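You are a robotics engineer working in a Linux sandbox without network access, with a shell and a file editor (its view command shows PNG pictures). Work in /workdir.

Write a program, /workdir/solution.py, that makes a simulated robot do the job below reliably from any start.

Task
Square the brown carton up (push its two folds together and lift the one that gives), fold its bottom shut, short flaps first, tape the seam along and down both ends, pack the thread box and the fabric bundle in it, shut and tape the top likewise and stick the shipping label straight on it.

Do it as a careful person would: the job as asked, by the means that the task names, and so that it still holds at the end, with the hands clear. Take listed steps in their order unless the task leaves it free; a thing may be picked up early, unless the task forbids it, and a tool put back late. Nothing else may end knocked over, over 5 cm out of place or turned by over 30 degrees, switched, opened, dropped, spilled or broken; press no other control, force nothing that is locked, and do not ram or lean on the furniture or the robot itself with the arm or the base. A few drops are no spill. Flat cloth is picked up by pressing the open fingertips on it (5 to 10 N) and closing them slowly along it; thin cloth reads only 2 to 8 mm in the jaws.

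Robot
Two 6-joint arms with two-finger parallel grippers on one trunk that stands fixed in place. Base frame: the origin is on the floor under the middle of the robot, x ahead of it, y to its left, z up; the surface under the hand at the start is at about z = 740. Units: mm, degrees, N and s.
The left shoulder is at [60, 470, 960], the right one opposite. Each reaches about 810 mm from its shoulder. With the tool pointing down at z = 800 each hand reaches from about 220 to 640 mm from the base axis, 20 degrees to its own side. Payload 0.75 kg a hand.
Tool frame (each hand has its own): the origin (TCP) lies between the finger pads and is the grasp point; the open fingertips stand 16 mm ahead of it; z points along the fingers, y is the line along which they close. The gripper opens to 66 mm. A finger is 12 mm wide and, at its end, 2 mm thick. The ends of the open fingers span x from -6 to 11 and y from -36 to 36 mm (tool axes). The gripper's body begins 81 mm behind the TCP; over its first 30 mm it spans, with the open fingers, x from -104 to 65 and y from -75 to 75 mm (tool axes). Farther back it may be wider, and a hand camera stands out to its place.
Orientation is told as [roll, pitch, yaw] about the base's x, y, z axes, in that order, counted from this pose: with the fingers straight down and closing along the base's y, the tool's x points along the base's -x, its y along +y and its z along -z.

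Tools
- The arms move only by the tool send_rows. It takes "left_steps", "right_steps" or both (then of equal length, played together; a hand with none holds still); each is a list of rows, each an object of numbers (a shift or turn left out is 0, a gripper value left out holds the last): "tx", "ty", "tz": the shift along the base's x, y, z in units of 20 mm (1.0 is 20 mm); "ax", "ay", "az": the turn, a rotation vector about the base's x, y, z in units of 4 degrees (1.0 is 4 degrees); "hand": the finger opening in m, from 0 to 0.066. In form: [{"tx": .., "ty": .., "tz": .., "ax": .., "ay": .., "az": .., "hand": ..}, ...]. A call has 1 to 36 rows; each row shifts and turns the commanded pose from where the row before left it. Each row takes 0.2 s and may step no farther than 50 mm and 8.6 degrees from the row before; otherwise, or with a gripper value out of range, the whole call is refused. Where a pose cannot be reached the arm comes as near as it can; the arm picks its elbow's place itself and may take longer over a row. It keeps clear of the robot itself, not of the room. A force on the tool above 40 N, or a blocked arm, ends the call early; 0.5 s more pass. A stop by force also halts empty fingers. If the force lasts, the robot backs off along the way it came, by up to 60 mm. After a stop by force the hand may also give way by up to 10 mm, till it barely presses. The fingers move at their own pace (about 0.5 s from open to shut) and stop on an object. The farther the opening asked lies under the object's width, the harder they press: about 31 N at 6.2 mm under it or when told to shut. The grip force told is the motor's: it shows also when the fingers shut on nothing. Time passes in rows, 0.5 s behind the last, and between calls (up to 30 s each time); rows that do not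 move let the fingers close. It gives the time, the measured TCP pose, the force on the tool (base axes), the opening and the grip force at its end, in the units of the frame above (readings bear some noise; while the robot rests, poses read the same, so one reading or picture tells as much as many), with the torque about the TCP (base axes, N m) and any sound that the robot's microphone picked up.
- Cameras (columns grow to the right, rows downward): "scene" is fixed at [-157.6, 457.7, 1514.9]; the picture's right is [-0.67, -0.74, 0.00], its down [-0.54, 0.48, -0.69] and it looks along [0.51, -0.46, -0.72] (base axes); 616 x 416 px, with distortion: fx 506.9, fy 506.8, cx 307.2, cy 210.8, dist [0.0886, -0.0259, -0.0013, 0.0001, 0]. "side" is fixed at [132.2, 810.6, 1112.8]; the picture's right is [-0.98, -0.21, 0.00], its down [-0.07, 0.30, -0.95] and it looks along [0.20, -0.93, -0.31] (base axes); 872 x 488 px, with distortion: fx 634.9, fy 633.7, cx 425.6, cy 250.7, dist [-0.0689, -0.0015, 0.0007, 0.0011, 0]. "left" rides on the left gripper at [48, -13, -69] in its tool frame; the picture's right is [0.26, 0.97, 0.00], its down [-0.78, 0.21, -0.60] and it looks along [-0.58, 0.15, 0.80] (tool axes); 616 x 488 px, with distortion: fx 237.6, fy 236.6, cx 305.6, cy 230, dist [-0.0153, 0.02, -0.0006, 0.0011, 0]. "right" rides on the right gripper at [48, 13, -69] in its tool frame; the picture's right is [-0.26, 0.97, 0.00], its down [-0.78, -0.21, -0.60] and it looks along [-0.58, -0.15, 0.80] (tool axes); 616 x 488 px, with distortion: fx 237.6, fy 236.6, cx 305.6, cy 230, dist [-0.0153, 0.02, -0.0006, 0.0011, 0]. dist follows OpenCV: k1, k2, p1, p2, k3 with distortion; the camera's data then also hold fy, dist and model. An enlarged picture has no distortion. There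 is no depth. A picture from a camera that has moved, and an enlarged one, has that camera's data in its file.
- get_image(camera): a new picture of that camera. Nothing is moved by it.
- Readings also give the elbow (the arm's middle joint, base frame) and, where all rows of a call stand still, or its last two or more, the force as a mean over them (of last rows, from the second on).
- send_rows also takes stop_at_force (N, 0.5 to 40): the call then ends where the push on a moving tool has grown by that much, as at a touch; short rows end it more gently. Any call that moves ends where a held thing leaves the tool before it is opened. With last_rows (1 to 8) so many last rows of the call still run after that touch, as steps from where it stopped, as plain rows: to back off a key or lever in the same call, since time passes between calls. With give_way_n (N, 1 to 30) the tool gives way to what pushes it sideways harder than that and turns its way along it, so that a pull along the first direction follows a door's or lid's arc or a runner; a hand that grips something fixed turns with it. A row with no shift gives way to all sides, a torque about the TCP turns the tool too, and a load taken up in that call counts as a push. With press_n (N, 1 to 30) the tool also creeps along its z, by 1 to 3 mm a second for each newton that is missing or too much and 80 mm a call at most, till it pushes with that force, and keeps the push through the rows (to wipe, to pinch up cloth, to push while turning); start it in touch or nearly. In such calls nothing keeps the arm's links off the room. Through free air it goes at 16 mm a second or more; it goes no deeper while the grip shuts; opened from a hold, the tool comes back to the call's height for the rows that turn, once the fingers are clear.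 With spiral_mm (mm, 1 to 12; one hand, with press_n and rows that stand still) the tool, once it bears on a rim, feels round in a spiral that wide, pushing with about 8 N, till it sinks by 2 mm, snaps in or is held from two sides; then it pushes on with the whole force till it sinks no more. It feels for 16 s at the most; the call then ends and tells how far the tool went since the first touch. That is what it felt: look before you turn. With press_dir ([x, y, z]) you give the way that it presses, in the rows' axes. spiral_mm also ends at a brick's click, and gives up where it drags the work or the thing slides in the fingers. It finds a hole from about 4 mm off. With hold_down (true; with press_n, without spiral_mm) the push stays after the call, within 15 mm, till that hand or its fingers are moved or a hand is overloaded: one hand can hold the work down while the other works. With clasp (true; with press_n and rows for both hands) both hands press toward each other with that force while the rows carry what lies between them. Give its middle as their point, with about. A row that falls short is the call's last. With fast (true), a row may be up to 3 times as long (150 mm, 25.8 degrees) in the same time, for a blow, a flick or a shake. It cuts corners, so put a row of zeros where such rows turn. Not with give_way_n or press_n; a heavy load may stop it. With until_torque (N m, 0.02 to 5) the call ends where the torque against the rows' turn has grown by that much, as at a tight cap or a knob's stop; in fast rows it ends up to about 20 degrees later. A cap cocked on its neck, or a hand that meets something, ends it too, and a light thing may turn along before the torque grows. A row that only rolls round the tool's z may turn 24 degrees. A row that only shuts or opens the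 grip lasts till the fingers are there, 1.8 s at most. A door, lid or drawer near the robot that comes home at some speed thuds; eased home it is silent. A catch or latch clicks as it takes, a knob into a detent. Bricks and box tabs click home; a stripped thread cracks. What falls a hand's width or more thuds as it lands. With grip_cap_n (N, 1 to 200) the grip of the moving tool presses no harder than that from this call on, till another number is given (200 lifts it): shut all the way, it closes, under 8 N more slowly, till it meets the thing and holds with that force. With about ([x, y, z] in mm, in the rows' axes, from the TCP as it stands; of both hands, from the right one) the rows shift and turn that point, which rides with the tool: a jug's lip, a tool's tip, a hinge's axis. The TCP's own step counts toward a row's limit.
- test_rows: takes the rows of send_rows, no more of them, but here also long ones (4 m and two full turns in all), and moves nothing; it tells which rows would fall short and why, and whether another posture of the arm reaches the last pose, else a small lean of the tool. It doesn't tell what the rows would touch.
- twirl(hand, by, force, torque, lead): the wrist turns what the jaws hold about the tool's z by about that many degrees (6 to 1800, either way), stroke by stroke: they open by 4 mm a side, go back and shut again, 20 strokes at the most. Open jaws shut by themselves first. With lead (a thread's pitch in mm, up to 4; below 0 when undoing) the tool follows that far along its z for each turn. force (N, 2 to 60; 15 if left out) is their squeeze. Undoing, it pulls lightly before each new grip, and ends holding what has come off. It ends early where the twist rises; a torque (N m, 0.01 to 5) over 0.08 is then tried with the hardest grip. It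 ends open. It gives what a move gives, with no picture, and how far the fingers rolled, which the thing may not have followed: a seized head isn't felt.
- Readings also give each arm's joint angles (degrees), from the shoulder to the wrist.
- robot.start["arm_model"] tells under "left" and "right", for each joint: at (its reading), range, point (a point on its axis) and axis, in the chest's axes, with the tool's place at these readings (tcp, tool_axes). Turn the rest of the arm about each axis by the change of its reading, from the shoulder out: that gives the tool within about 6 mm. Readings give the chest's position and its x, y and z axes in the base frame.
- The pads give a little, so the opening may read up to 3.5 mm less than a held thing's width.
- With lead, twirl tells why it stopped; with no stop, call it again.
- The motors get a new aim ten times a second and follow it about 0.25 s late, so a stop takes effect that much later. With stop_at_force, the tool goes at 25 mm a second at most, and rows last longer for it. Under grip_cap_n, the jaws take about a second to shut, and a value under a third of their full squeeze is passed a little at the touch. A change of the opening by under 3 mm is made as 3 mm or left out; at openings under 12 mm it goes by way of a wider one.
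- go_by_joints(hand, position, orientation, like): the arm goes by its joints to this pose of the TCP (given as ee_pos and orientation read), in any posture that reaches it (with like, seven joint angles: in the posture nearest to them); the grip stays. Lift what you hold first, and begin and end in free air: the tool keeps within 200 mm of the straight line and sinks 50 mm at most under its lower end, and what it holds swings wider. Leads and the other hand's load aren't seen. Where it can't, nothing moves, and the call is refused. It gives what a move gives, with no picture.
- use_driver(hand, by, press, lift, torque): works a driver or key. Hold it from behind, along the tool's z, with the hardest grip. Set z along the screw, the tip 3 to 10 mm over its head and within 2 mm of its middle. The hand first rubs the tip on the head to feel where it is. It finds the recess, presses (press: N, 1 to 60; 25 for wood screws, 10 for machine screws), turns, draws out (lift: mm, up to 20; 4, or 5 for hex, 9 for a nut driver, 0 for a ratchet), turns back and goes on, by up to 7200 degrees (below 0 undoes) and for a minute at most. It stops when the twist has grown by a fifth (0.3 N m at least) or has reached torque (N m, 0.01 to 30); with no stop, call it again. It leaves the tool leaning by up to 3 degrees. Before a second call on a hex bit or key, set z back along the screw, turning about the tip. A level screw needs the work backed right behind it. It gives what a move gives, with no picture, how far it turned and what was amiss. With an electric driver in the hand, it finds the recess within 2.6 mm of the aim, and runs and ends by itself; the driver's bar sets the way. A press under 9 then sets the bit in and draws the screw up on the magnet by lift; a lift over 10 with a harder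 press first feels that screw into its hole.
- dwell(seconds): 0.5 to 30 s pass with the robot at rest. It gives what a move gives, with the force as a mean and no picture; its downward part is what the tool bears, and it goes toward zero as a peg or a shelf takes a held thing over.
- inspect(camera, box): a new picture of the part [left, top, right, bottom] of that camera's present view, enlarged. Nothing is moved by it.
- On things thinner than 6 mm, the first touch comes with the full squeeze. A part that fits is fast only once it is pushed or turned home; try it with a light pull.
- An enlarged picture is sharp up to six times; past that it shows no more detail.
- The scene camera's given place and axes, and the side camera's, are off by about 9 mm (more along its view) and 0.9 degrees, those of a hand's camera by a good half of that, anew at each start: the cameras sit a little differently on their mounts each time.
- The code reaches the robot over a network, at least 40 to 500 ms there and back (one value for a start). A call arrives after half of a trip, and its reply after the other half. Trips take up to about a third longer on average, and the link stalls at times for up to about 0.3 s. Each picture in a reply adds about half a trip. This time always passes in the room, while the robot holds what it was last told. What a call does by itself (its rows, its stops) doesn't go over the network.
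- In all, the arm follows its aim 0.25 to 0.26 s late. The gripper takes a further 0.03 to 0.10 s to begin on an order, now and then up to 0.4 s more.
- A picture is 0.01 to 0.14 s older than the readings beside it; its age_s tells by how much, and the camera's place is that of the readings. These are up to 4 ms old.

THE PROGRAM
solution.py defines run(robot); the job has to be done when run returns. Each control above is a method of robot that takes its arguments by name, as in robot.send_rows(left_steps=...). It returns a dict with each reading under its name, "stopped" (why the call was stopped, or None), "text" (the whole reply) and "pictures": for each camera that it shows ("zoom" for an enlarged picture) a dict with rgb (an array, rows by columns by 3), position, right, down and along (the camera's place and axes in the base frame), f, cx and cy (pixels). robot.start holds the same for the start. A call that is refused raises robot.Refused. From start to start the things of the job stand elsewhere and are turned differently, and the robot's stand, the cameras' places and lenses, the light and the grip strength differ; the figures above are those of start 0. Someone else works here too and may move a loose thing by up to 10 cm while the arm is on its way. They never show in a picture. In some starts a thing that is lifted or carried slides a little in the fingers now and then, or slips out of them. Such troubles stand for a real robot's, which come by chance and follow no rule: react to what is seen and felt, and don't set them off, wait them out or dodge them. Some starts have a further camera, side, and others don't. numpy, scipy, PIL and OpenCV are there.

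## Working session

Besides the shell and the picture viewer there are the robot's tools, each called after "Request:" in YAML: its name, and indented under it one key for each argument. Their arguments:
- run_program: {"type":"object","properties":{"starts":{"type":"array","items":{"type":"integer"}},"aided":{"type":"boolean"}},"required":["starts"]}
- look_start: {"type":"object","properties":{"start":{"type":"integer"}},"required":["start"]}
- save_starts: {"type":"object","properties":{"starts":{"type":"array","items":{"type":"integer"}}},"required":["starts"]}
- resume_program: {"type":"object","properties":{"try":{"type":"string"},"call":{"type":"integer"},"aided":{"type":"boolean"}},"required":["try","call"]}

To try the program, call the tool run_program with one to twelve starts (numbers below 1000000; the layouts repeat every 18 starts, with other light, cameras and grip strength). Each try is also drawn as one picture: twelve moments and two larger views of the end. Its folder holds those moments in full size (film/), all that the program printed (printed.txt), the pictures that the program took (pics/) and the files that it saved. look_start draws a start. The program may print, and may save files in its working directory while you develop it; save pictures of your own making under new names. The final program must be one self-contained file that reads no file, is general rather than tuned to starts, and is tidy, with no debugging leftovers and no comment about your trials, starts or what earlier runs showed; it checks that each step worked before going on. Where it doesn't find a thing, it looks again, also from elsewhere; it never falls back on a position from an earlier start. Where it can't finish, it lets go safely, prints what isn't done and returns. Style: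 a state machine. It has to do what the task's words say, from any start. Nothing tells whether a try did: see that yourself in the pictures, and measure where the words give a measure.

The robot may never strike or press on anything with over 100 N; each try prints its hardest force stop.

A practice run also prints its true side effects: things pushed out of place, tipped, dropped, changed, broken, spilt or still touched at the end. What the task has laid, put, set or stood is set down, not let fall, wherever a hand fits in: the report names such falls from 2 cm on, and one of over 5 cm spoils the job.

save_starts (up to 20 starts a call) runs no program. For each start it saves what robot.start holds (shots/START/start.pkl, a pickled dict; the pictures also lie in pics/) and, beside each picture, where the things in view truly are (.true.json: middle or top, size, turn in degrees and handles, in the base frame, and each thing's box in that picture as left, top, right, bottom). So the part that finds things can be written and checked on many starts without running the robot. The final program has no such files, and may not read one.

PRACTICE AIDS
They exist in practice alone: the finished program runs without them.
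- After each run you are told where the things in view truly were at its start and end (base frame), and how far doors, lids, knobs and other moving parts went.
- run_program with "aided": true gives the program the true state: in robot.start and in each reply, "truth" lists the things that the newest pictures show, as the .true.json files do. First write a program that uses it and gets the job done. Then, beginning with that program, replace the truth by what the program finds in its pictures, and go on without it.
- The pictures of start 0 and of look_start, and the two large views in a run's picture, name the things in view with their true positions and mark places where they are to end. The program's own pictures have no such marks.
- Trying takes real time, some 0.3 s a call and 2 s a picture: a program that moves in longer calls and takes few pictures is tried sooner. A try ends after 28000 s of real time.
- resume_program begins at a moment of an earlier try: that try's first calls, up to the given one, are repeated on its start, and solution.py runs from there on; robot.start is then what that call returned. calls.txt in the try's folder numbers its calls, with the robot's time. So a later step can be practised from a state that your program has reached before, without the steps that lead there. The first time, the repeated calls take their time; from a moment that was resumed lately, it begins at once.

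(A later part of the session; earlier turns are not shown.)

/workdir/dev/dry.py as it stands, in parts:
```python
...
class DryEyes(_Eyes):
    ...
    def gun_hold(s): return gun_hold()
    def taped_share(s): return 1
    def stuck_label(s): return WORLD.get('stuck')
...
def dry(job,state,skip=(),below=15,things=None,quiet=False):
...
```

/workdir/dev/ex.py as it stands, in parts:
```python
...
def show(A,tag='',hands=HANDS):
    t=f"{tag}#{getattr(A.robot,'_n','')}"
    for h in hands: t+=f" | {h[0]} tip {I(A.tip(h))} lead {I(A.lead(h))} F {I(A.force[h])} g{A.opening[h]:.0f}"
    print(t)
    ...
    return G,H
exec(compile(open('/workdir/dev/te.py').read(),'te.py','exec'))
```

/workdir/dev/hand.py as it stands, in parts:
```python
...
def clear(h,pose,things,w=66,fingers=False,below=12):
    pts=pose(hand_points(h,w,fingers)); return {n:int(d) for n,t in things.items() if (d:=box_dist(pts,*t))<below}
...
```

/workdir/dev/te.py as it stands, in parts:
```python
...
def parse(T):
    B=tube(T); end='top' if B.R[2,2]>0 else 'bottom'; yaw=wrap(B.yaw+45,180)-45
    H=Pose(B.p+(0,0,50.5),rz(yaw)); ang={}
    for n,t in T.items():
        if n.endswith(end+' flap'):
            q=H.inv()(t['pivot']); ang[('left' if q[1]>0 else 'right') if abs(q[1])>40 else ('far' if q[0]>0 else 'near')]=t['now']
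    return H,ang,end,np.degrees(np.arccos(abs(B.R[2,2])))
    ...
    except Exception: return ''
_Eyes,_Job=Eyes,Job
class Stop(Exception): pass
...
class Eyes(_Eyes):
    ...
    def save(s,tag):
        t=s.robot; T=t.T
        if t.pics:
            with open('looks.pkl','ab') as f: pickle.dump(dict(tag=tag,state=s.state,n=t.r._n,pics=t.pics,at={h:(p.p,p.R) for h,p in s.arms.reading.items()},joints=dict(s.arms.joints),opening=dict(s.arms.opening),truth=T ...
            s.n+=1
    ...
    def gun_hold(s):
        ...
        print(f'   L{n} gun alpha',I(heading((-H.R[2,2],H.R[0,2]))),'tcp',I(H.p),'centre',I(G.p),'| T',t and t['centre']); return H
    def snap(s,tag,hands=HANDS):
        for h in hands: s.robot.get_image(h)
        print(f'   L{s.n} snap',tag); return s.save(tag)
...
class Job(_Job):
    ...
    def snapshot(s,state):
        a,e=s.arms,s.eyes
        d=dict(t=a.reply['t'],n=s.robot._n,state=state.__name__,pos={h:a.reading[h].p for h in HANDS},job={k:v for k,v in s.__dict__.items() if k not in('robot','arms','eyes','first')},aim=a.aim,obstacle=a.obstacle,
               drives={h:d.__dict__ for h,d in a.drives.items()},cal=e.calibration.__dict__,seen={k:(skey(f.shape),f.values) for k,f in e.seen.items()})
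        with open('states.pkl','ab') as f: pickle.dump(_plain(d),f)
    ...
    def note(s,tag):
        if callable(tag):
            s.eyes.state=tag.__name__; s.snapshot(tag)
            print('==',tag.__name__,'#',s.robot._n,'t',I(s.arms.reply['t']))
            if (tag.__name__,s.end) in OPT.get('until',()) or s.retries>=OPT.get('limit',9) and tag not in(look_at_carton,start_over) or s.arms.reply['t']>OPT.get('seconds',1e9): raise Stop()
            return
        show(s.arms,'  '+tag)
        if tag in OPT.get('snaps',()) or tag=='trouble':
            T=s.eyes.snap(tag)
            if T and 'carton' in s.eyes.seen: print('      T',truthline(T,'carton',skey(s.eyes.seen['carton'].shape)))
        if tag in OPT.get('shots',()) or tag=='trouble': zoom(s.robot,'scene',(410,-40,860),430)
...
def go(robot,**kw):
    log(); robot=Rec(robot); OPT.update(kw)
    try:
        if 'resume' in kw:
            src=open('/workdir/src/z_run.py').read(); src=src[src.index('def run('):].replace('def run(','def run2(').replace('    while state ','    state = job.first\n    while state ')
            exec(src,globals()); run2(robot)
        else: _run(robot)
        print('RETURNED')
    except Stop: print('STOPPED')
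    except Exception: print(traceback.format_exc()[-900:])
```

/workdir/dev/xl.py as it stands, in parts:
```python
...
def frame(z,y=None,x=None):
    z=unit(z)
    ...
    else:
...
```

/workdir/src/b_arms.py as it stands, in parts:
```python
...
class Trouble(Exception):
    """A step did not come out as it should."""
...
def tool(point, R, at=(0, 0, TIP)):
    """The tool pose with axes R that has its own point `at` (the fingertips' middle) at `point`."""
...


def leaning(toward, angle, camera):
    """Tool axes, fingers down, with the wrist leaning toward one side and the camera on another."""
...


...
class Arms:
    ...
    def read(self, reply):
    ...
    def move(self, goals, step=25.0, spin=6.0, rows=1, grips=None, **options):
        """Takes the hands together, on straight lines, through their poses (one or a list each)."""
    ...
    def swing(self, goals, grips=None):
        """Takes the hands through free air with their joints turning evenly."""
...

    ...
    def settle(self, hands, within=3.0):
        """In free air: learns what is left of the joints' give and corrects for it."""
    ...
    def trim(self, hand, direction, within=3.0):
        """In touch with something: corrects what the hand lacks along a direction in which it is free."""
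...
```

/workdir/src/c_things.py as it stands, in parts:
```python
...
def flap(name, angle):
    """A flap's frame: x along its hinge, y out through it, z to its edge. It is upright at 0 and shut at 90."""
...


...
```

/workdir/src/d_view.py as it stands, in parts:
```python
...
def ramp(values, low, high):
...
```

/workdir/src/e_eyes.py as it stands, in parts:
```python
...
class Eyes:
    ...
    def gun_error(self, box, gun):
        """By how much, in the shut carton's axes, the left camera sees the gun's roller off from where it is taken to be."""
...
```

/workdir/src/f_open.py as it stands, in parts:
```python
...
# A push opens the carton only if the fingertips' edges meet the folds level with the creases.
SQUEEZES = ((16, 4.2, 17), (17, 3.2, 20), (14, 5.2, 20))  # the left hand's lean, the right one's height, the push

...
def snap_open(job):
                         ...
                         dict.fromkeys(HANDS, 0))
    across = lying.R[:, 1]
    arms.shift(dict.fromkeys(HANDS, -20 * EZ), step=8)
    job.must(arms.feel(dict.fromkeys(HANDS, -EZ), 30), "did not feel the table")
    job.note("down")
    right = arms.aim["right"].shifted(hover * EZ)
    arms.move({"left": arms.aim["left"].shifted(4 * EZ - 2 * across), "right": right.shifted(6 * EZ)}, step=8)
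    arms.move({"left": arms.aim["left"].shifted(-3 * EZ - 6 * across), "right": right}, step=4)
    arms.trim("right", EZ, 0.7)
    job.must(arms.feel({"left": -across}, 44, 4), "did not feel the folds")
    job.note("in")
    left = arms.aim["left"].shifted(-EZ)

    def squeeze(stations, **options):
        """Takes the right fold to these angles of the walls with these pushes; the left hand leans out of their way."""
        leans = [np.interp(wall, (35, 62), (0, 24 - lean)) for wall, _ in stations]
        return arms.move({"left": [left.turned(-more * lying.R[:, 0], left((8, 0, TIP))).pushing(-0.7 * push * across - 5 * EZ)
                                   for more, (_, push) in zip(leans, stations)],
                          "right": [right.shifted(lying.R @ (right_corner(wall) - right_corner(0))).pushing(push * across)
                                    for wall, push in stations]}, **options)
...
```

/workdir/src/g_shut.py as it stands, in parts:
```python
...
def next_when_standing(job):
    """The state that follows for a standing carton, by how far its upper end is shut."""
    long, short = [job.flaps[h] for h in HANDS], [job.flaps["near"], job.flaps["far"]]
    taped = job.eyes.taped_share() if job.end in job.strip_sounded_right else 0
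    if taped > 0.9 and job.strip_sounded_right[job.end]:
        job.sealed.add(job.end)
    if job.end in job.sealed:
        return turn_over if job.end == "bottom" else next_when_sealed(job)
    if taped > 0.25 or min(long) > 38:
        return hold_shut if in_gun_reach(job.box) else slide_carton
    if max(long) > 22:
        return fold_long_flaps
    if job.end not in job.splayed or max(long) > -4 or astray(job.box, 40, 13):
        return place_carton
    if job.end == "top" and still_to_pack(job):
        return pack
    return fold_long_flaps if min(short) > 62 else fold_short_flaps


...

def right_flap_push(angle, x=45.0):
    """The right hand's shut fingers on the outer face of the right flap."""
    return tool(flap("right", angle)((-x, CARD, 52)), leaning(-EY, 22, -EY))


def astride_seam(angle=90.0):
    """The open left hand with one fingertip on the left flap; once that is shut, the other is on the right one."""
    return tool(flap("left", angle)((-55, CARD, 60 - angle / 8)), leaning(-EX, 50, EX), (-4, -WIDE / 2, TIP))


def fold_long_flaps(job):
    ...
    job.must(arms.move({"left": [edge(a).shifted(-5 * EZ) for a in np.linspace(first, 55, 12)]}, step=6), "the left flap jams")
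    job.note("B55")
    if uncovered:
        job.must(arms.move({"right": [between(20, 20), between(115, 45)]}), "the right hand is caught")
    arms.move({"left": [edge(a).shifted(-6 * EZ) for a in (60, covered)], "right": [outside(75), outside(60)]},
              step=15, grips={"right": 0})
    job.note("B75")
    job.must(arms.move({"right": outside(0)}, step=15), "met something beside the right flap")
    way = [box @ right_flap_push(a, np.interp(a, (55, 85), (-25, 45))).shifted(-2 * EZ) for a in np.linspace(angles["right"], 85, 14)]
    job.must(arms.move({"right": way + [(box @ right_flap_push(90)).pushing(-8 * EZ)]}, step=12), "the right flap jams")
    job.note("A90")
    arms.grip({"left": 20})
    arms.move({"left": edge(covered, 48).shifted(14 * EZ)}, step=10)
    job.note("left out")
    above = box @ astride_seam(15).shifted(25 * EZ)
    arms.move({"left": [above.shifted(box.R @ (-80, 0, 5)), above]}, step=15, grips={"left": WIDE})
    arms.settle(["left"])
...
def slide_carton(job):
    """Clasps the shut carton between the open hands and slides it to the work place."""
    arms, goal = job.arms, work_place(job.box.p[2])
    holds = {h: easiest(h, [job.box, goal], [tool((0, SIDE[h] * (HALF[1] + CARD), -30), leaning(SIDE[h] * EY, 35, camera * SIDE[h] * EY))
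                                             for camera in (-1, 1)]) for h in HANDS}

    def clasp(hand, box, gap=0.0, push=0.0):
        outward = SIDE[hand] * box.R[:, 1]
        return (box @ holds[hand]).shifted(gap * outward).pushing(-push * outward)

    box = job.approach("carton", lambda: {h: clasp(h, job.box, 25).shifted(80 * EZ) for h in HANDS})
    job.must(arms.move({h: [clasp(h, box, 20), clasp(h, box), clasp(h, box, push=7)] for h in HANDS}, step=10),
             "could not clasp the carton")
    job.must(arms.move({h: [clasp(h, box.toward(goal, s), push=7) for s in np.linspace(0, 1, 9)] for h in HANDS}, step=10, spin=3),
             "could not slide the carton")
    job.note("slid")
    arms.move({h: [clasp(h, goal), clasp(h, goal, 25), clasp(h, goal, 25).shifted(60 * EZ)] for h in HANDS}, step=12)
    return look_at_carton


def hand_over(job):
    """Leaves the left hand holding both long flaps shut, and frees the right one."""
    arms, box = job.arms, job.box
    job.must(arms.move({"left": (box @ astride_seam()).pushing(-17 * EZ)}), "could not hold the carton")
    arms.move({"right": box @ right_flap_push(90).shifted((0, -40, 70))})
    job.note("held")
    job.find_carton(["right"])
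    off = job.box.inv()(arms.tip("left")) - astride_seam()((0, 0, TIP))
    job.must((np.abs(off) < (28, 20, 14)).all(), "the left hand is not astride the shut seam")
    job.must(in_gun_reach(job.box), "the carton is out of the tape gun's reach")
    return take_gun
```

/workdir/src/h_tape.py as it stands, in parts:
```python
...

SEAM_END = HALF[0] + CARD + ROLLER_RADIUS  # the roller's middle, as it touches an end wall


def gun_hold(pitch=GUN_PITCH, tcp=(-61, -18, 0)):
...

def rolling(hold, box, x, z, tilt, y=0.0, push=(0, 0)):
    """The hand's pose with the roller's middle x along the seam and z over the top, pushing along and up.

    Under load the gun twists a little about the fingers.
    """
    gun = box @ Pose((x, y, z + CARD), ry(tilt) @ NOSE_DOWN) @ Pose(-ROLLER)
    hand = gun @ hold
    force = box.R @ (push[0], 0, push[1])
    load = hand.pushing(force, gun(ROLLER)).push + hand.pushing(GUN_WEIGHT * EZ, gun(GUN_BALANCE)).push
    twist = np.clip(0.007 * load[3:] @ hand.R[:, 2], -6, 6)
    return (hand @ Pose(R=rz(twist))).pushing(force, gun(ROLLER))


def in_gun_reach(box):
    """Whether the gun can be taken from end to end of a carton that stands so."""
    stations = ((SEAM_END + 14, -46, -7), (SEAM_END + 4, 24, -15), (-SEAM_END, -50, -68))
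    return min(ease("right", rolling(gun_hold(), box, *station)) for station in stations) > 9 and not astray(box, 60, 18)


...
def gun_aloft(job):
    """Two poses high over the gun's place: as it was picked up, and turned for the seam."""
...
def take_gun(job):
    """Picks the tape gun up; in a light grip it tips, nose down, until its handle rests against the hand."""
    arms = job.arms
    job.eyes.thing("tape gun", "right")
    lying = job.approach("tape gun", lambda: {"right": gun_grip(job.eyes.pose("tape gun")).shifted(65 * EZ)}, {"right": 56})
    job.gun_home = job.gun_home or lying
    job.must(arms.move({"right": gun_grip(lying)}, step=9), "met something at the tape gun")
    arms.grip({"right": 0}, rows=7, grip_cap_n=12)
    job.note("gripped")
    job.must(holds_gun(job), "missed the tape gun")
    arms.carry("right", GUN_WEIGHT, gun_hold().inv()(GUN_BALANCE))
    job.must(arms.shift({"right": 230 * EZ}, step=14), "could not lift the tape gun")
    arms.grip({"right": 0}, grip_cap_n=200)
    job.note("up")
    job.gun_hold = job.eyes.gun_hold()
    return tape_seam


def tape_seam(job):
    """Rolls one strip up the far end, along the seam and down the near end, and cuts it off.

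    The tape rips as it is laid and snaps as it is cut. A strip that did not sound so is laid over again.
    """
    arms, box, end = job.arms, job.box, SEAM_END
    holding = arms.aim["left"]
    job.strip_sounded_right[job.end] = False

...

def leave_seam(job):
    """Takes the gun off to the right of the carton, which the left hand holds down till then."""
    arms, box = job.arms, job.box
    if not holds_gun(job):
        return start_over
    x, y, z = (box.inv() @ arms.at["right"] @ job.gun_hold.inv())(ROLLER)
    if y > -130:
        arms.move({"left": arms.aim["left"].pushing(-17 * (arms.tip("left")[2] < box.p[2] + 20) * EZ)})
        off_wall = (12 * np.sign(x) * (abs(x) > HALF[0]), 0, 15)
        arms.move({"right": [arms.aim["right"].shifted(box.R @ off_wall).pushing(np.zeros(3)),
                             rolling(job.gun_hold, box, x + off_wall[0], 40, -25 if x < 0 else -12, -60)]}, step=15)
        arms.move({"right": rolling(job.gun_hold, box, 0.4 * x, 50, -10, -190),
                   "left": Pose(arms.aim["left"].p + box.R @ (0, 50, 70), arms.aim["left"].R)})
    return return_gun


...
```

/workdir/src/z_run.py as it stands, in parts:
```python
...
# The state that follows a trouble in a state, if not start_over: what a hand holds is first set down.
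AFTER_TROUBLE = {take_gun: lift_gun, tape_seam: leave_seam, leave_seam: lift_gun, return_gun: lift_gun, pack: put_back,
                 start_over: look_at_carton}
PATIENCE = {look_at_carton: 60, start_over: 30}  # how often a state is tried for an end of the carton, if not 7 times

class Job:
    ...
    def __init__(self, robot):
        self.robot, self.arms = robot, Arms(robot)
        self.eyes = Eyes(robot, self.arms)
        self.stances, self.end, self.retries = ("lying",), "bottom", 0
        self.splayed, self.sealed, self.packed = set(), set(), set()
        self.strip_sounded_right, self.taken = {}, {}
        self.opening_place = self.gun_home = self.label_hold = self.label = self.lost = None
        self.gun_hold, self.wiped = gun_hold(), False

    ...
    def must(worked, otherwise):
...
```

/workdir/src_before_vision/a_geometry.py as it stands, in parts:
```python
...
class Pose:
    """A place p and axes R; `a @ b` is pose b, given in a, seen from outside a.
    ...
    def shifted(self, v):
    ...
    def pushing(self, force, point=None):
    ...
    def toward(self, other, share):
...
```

```bash
cd /workdir; python3 - <<'E'
p='src/h_tape.py'; s=open(p).read()
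a=s.index('def rolling('); b=s.index('def in_gun_reach')
s=s[:a]+'''def gun_at(box, x, z, tilt, y=0.0):
    """The gun's pose with the roller's middle x along the seam and z over the top."""
    return box @ Pose((x, y, z + CARD), ry(tilt) @ NOSE_DOWN) @ Pose(-ROLLER)


def rolling(hold, box, x, z, tilt, y=0.0, push=(0, 0)):
    """The hand's pose for that, pushing along and up. Under load the gun twists a little about the fingers."""
    gun = gun_at(box, x, z, tilt, y)
    hand = gun @ hold
    force = box.R @ (push[0], 0, push[1])
    load = hand.pushing(force, gun(ROLLER)).push + hand.pushing(GUN_WEIGHT * EZ, gun(GUN_BALANCE)).push
    twist = np.clip(0.007 * load[3:] @ hand.R[:, 2], -6, 6)
    return (hand @ Pose(R=rz(twist))).pushing(force, gun(ROLLER))


'''+s[b:]
s=s.replace("stations = ((SEAM_END + 14, -46, -7), (SEAM_END + 4, 24, -15), (-SEAM_END, -50, -68))","stations = ((SEAM_END + 14, -LEG, -11), (SEAM_END + 4, 24, -15), (-SEAM_END, -LEG, -68))")
s=s.replace("# the roller's middle, as it touches an end wall\n","# the roller's middle, as it touches an end wall\nLEG = 44.0                                 # so far the tape goes down each end\n")
s=s.replace("    job.gun_hold = job.eyes.gun_hold()\n    return tape_seam","    job.gun_hold = job.eyes.gun_hold()\n    return line_up_gun")
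a=s.index('def tape_seam('); b=s.index('def leave_seam')
s=s[:a]+'''class Roller:
    """Steers the tape gun's roller over the carton, which the left hand holds down.

    A station is the roller's x, z and tilt, and its push along and up. All is told in the carton's frame.
    """

    def __init__(self, job):
        self.job, self.arms, self.box, self.holding = job, job.arms, job.box, job.arms.aim["left"]
        self.nearest = self.box.inv()(job.arms.tip("left"))[0] + 40  # that the roller may come to the left fingertips
        self.gun = self.lag = None

    def go(self, *stations, step=5, steer=(0, 0, 0)):
        """Goes through the stations. What the roller then lags along the axes to steer is made up on the next way."""
        arms, box = self.arms, self.box
        right = [rolling(self.job.gun_hold, box, x, z, tilt, 2 * ramp(-x, -40, 110) - tilt / 17 - 1, push) for x, z, tilt, *push in stations]
        left = [self.holding.pushing(self.holding.push[:3] - 0.6 * along * (abs(along) > 2) * box.R[:, 0]) for *_, along, _ in stations]
        self.job.must(arms.move({"left": left, "right": right}, step=step, spin=3), "the tape gun was stopped on the carton")
        wanted = gun_at(box, *stations[-1][:3])
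        self.gun = arms.at["right"] @ right[-1].inv() @ wanted
        self.lag = (wanted(ROLLER) - self.gun(ROLLER)) @ box.R
        arms.drives["right"].bias.p += box.R @ (0.85 * np.clip(self.lag, -14, 14) * steer)

    def reach(self, station, steer, step=5):
        """Goes to a station and corrects the roller's place there."""
        for _ in range(3):
            self.go(station, step=step, steer=steer)
            if np.abs(self.lag * steer).max() < 3:
                return

    def stick(self, x, z, tilt, way):
        """Presses on an end wall harder and harder till the tape is heard; gives the push with which to roll on."""
        self.arms.sounds.clear()
        for push in (5, 6, 7, 8):
            self.go((x, z, tilt, push * way, 0), steer=(0, 0.5, 0.5))
            if "rip" in self.arms.sounds:
                break
        return (push + 1.5) * way

    def look(self, axes=(1, 1, 1)):
        """Corrects the carton's place by where the roller is seen on it. Gives the error, or None if it isn't seen."""
        error = self.job.eyes.gun_error(self.box, self.gun)
        if error is not None:
            self.box = self.box.shifted(-self.box.R @ (error * axes))
        return error

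    def listen(self, where):
        """The tape rips as it is laid, and snaps if it parts."""
        self.job.must("rip" in self.arms.sounds and "snap" not in self.arms.sounds, "the tape did not stick " + where)
        self.arms.sounds.clear()


def line_up_gun(job):
    """Holds the roller over the seam in sight of the left camera, until it is seen where it is meant to be."""
    arms = job.arms
    roller = job.roller = Roller(job)
    job.strip_sounded_right[job.end] = False
    arms.swing({"right": gun_aloft(job)[1]})
    arms.swing({"right": rolling(job.gun_hold, job.box, 75, 55, -15, -140)})
    job.must(arms.move({"right": rolling(job.gun_hold, job.box, 65, 40, -15)}, step=15), "met something over the carton")
    arms.settle(["right"])
    job.gun_hold = job.eyes.gun_hold()
    for attempt in range(4):
        roller.reach((roller.nearest + 14, 26, -15, 0, 0), (1, 1, 1), step=8)
        error = roller.look()
        job.note("hover")
        if error is not None and np.abs(error).max() < 5 + 2 * attempt:
            return tape_far_half
    raise Trouble("the roller is not seen over the seam")


def tape_far_half(job):
    """Starts the strip on the far end, and rolls it up and along the seam as far as the left fingers."""
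    arms, roller, end = job.arms, job.roller, SEAM_END
    roller.go((end + 16, 26, -13, 0, 0), (end + 16, -LEG, -11, 0, 0), step=12)
    arms.settle(["right"])
    roller.reach((end + 8, -LEG, -11, 0, 0), (0, 1, 1))
    job.note("ready")
    roller.go((end, -LEG, -11, 0, 0))
    push = roller.stick(end, -LEG, -11, -1)
    job.note("on far")
    roller.go((end, -26, -12, push, 0), steer=(0, 1, 1))
    roller.reach((end, -10, -13, push, 0), (0, 1, 1))
    roller.box = roller.box.shifted(-0.7 * roller.lag[0] * roller.box.R[:, 0])
    job.note("far top")
    roller.listen("to the far end")
    roller.go((end + 5, -6, -15, 0, 0), (end + 5, 24, -15, 0, 0), step=10)
    arms.settle(["right"])
    roller.reach((95, 22, -15, 0, 0), (1, 1, 1), step=10)
    job.note("over")
    roller.go((95, ROLLER_RADIUS, -15, 0, -5), steer=(1, 1, 0))
    job.must(roller.lag[2] < 12, "the roller missed the top")
    roller.box = roller.box.shifted(-0.7 * roller.lag[2] * EZ)
    roller.reach((95, ROLLER_RADIUS, -15, 0, -ROLLING_PUSH), (1, 1, 0))
    job.note("on top")
    roller.go((72, ROLLER_RADIUS, -15, -1, -ROLLING_PUSH), step=8, steer=EY)
    roller.go((roller.nearest + 22, ROLLER_RADIUS, -15, -1, -ROLLING_PUSH), step=8, steer=EY)
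    roller.look(EY)
    roller.go((roller.nearest, ROLLER_RADIUS, -15, -1, -ROLLING_PUSH), step=8, steer=EY)
    roller.look(EY)
    job.note("mid")
    roller.listen("along the seam")
    return tape_near_half


def tape_near_half(job):
    """The left hand moves aside; the strip goes on along the seam and down the near end, and is cut off there."""
    arms, roller, box, end = job.arms, job.roller, job.box, SEAM_END
    side = box @ tool((0, 56, CARD), leaning(EY, 50, EY))
    arms.move({"left": Pose(roller.holding.p + box.R @ (-45, 25, 50), roller.holding.R)}, step=12)
    arms.swing({"left": Pose(box((-80, 130, 80)), roller.holding.toward(side, 0.5).R)})
    arms.swing({"left": side.shifted(box.R @ (0, 25, 45))})
    arms.move({"left": side.shifted(20 * EZ)})
    arms.settle(["left"])
    roller.holding = side.pushing(-15 * EZ)
    job.must(arms.move({"left": roller.holding}, step=8), "could not hold the carton")
    job.note("side")
    for x, tilt in ((-8, -15), (-40, -17), (-72, -20), (-98, -25)):
        roller.go((x, ROLLER_RADIUS, tilt, -1, -ROLLING_PUSH), step=8, steer=(x < -50, 1, 0))
    job.note("off")
    roller.listen("along the seam")
    roller.go((-105, ROLLER_RADIUS, -30, 0, 0), step=30)
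    job.gun_hold = job.eyes.gun_hold()
    roller.go((-end - 10, 6, -45, 0, 0), (-end - 10, -10, -66, 0, 0), step=30)
    arms.settle(["right"])
    roller.reach((-end - 5, -10, -68, 0, 0), (0, 1, 1))
    job.note("round")
    job.must("snap" not in arms.sounds, "the tape parted at the near edge")
    roller.go((-end, -10, -68, 0, 0))
    push = roller.stick(-end, -10, -68, 1)
    job.note("edge")
    roller.go((-end, -26, -68, push, 0), steer=(0, 1, 1))
    roller.go((-end, -LEG, -68, push, 0), steer=(0, 1, 0))
    job.note("wall")
    roller.listen("to the near end")
    job.strip_sounded_right[job.end] = True
    for tilt in (-48, -38, -30):
        if "snap" not in arms.sounds:
            roller.go((-end, -LEG, tilt, 2, 0), step=12)
    job.note("cut")
    return leave_seam


'''+s[b:]
s=s.replace("LEG = 44.0                                 # so far the tape goes down each end\n","LEG = 44.0                                 # so far the tape goes down each end\nROLLING_PUSH = 12.5\n")
open(p,'w').write(s)

p='src/z_run.py'; s=open(p).read()
s=s.replace('''AFTER_TROUBLE = {take_gun: lift_gun, tape_seam: leave_seam, leave_seam: lift_gun, return_gun: lift_gun, pack: put_back,
                 start_over: look_at_carton}''','''AFTER_TROUBLE = {**dict.fromkeys((take_gun, leave_seam, return_gun), lift_gun), pack: put_back, start_over: look_at_carton,
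                 **dict.fromkeys((line_up_gun, tape_far_half, tape_near_half), leave_seam)}''')
s=s.replace("self.opening_place = self.gun_home = self.label_hold = self.label = self.lost = None","self.opening_place = self.gun_home = self.roller = self.label_hold = self.label = self.lost = None")
s=s.replace("PATIENCE = {look_at_carton: 60, start_over: 30}","PATIENCE = {look_at_carton: 60, start_over: 30, snap_open: 12, place_flat: 12}")
open(p,'w').write(s)

p='src/g_shut.py'; s=open(p).read()
s=s.replace('''tool(flap("left", angle)((-55, CARD, 60 - angle / 8)), leaning(-EX, 50, EX), (-4, -WIDE / 2, TIP))''','''tool(flap("left", angle)((-18, CARD, 60 - angle / 8)), leaning(-EX, 58, EX), (-4, -WIDE / 2, TIP))''')
s=s.replace("def right_flap_push(angle, x=45.0):","def right_flap_push(angle, x=55.0):").replace("np.interp(a, (55, 85), (-25, 45))","np.interp(a, (55, 85), (-25, 55))")
s=s.replace('''(box @ astride_seam()).pushing(-17 * EZ)''','''(box @ astride_seam()).pushing(-19 * EZ)''')
a=s.index('    job.must(arms.move({h: [clasp(h, box, 20), clasp(h, box), clasp(h, box, push=7)]'); b=s.index('    job.note("slid")')
s=s[:a]+'''    job.must(arms.move({h: [clasp(h, box, 20), clasp(h, box), clasp(h, box, push=10)] for h in HANDS}, step=10),
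             "could not clasp the carton")
    way = [box.toward(goal, s).shifted(20 * EZ) for s in np.linspace(0, 1, 9)] + [goal.shifted(-3 * EZ)]
    job.must(arms.move({h: [clasp(h, pose, push=10) for pose in way] for h in HANDS}, step=10, spin=3), "could not carry the carton")
'''+s[b:]
s=s.replace('"""Clasps the shut carton between the open hands and slides it to the work place."""','"""Clasps the shut carton between the open hands and carries it to the work place."""')
open(p,'w').write(s)

p='src/f_open.py'; s=open(p).read()
s=s.replace('''    job.note("in")
''','''    arms.trim("right", EZ, 0.7)
    job.note("in")
''')
s=s.replace("SQUEEZES = ((16, 4.2, 17), (17, 3.2, 20), (14, 5.2, 20))","SQUEEZES = ((16, 4.2, 18), (17, 3.4, 22), (15, 5.2, 24))")
open(p,'w').write(s)
E
sed -i 's/slide_carton/shift_carton/g' src/*.py
python3 - <<'E'
p='/workdir/dev/te.py'; s=open(p).read()
s=s.replace("    def snap(s,tag,hands=HANDS):",'''    def gun_error(s,box,gun):
        er=_Eyes.gun_error(s,box,gun); n=s.n; T=s.save('gun_error')
        print(f'   L{n} roller est',I(box.inv()(gun(ROLLER))-(0,0,CARD)),'err',er is not None and I(er),'| T',true_roller(T)); return er
    def snap(s,tag,hands=HANDS):''')
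s=s.replace("_Eyes,_Job=Eyes,Job",'''def true_roller(T):
    try:
        t=T['red tape gun']; B=parse(T)[0]; d=B.R.T@(vec(*t['centre'])-vec(*t['handles'][0])); c=B.inv()(t['centre'])
        psi=np.degrees(np.arctan2(-d[0],-d[2]))+10.4; side=np.degrees(np.arcsin(d[1]/np.linalg.norm(d)))
        return I(c+rx(side)@ry(psi)@NOSE_DOWN@ROLLER-(0,0,CARD))+f' psi {psi:.0f} side {side:.0f} box {I(B.p)} {B.yaw:.0f}'
    except Exception: return ''
_Eyes,_Job=Eyes,Job''')
s=s.replace("if k not in('robot','arms','eyes','first')}","if k not in('robot','arms','eyes','first','roller')}")
s=s.replace("        show(s.arms,'  '+tag)\n","""        if s.eyes.state in('line_up_gun','tape_far_half','tape_near_half') and s.roller.lag is not None:
            print(f'  {tag}#{s.robot._n} lag',I(s.roller.lag),'Fl',I(s.arms.force['left']),'Fr',I(s.arms.force['right']),'| T',true_roller({t['name']:t for t in s.arms.reply.get('truth',[])}),*s.arms.sounds)
        else: show(s.arms,'  '+tag)
""")
open(p,'w').write(s)
p='/workdir/dev/dry.py'; s=open(p).read()
s=s.replace("    def taped_share(s)","    def gun_error(s,*a): return np.zeros(3)\n    def taped_share(s)")
open(p,'w').write(s)
p='/tmp/t4.py'; s=open(p).read()
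s=s.replace("dry(j,tape_seam,quiet=Q);","dry(j,line_up_gun,quiet=Q); dry(j,tape_far_half,quiet=Q); dry(j,tape_near_half,quiet=Q);")
open(p,'w').write(s)
E
cp /tmp/t4.py dev/t4.py; time python3 /tmp/t4.py | cut -c1-200
```

```text
place_flat -> look_at_carton t 12 ease {'r': (18, 'approached'), 'l': (23, 'pressed')} apart (123, '^') {'lF1': (14, 'approached')}
snap_open -> look_at_carton t 33 ease {'r': (28, 'in'), 'l': (28, '35')} apart (76, '^') {'lF0': (-4, '35'), 'lF1': (0, '35'), 'lT3': (13, '35'), 'lT4': (13, '35'), 'lT8': (13, '35'), 'lT10': (13, '35
square_up -> look_at_carton t 38 ease {'r': (34, 'approached'), 'l': (22, '86')} apart (105, '^') {'lF0': (7, 'approached'), 'lF1': (0, 'under')}
stand_tube -> look_at_carton t 20 ease {'r': (17, 'approached'), 'l': (18, 'pinched')} apart (113, '^') {}
place_carton -> look_at_carton t 25 ease {'r': (15, 'approached'), 'l': (11, 'bent')} apart (69, '^') {}
fold_short_flaps -> look_at_carton t 19 ease {'r': (29, 'approached'), 'l': (23, 'approached')} apart (18, 'approached') {}
fold_long_flaps -> hand_over t 45 ease {'r': (41, 'B75'), 'l': (32, 'A90')} apart (23, 'left out') {}
shift_carton -> look_at_carton t 19 ease {'r': (15, 'approached'), 'l': (28, 'approached')} apart (117, '^') {}
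shift_carton -> look_at_carton t 19 ease {'r': (15, 'slid'), 'l': (28, 'approached')} apart (104, '^') {}
hold_shut -> hand_over t 10 ease {'r': (44, '^'), 'l': (33, 'approached')} apart (19, '^') {}
hand_over -> take_gun t 6 ease {'l': (33, '^'), 'r': (41, 'held')} apart (43, '^') {}
take_gun -> line_up_gun t 21 ease {'r': (6, '^')} apart (122, '^') {}
line_up_gun -> tape_far_half t 11 ease {'r': (13, '^'), 'l': (33, '^')} apart (133, '^') {}
tape_far_half -> tape_near_half t 22 ease {'r': (27, '^'), 'l': (33, '^')} apart (117, 'on top') {}
tape_near_half -> leave_seam t 38 ease {'l': (29, '^'), 'r': (32, 'edge')} apart (66, '^') {}
leave_seam -> return_gun t 6 ease {'l': (29, '^'), 'r': (55, '^')} apart (158, '^') {}
return_gun -> look_at_carton t 19 ease {'r': (5, '^')} apart (275, '^') {}
turn_over -> look_at_carton t 19 ease {'r': (26, 'approached'), 'l': (27, '^')} apart (75, '^') {'lT8': (10, '^'), 'lT10': (10, '^')}
stand_on_bottom -> look_at_carton t 20 ease {'r': (21, 'approached'), 'l': (21, 'pinched')} apart (64, 'approached') {}
place_carton -> look_at_carton t 20 ease {'r': (16, 'bent'), 'l': (5, 'bent')} apart (56, '^') {}
pack -> look_at_carton t 31 ease {'l': (4, 'gripped'), 'r': (41, 'gripped')} apart (99, 'gripped') {}
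pack -> look_at_carton t 34 ease {'r': (23, 'gripped'), 'l': (40, 'gripped')} apart (70, 'gripped') {}
fold_short_flaps -> look_at_carton t 16 ease {'r': (20, 'approached'), 'l': (21, 'deep')} apart (17, 'approached') {}
fold_long_flaps -> hand_over t 44 ease {'r': (28, 'B75'), 'l': (23, 'A90')} apart (23, 'left out') {'lplatform': (12, 'A90')}
shift_carton -> look_at_carton t 19 ease {'r': (9, 'approached'), 'l': (19, 'slid')} apart (106, '^') {}
shift_carton -> look_at_carton t 19 ease {'r': (9, 'approached'), 'l': (19, 'slid')} apart (86, '^') {}
hold_shut -> hand_over t 10 ease {'r': (36, 'approached'), 'l': (29, 'approached')} apart (15, '^') {}
hand_over -> take_gun t 7 ease {'l': (29, '^'), 'r': (38, '^')} apart (43, '^') {}
take_gun -> line_up_gun t 21 ease {'r': (6, '^')} apart (175, '^') {}
line_up_gun -> tape_far_half t 10 ease {'r': (13, '^'), 'l': (29, '^')} apart (139, '^') {}
tape_far_half -> tape_near_half t 22 ease {'r': (38, '^'), 'l': (29, '^')} apart (117, 'on top') {}
tape_near_half -> leave_seam t 38 ease {'l': (20, '^'), 'r': (24, 'edge')} apart (65, '^') {}
leave_seam -> return_gun t 6 ease {'l': (20, '^'), 'r': (43, '^')} apart (158, '^') {}
return_gun -> look_at_carton t 19 ease {'r': (5, '^')} apart (296, '^') {}
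take_label -> lay_label t 20 ease {'l': (31, '^')} apart (128, '^') {'lT1': (5, 'pregrasp'), 'lT3': (5, 'pregrasp'), 'lT4': (7, 'pinched'), 'lT5': (5, 'pregrasp'), 'lT7': (6, 'pinched'), 'lT8': (9, 'p
lay_label -> look_at_carton t 25 ease {'r': (26, 'out'), 'l': (30, 'label over')} apart (24, 'pressed') {}
wipe_label -> look_at_carton t 23 ease {'r': (24, '^')} apart (71, '^') {}
None []
real	0m13.540s
user	0m13.634s
sys	0m0.055s
```

```bash
cd /workdir; cat > solution.py <<'E'
exec(open('/workdir/dev/ex.py').read())
def run(robot): go(robot,limit=4,seconds=1200,snaps=('pregrasp','label over','label laid','drawn','wiped','opened','out','pressed'),shots=('wiped','cut'))
E
```

```text
(no output)
```

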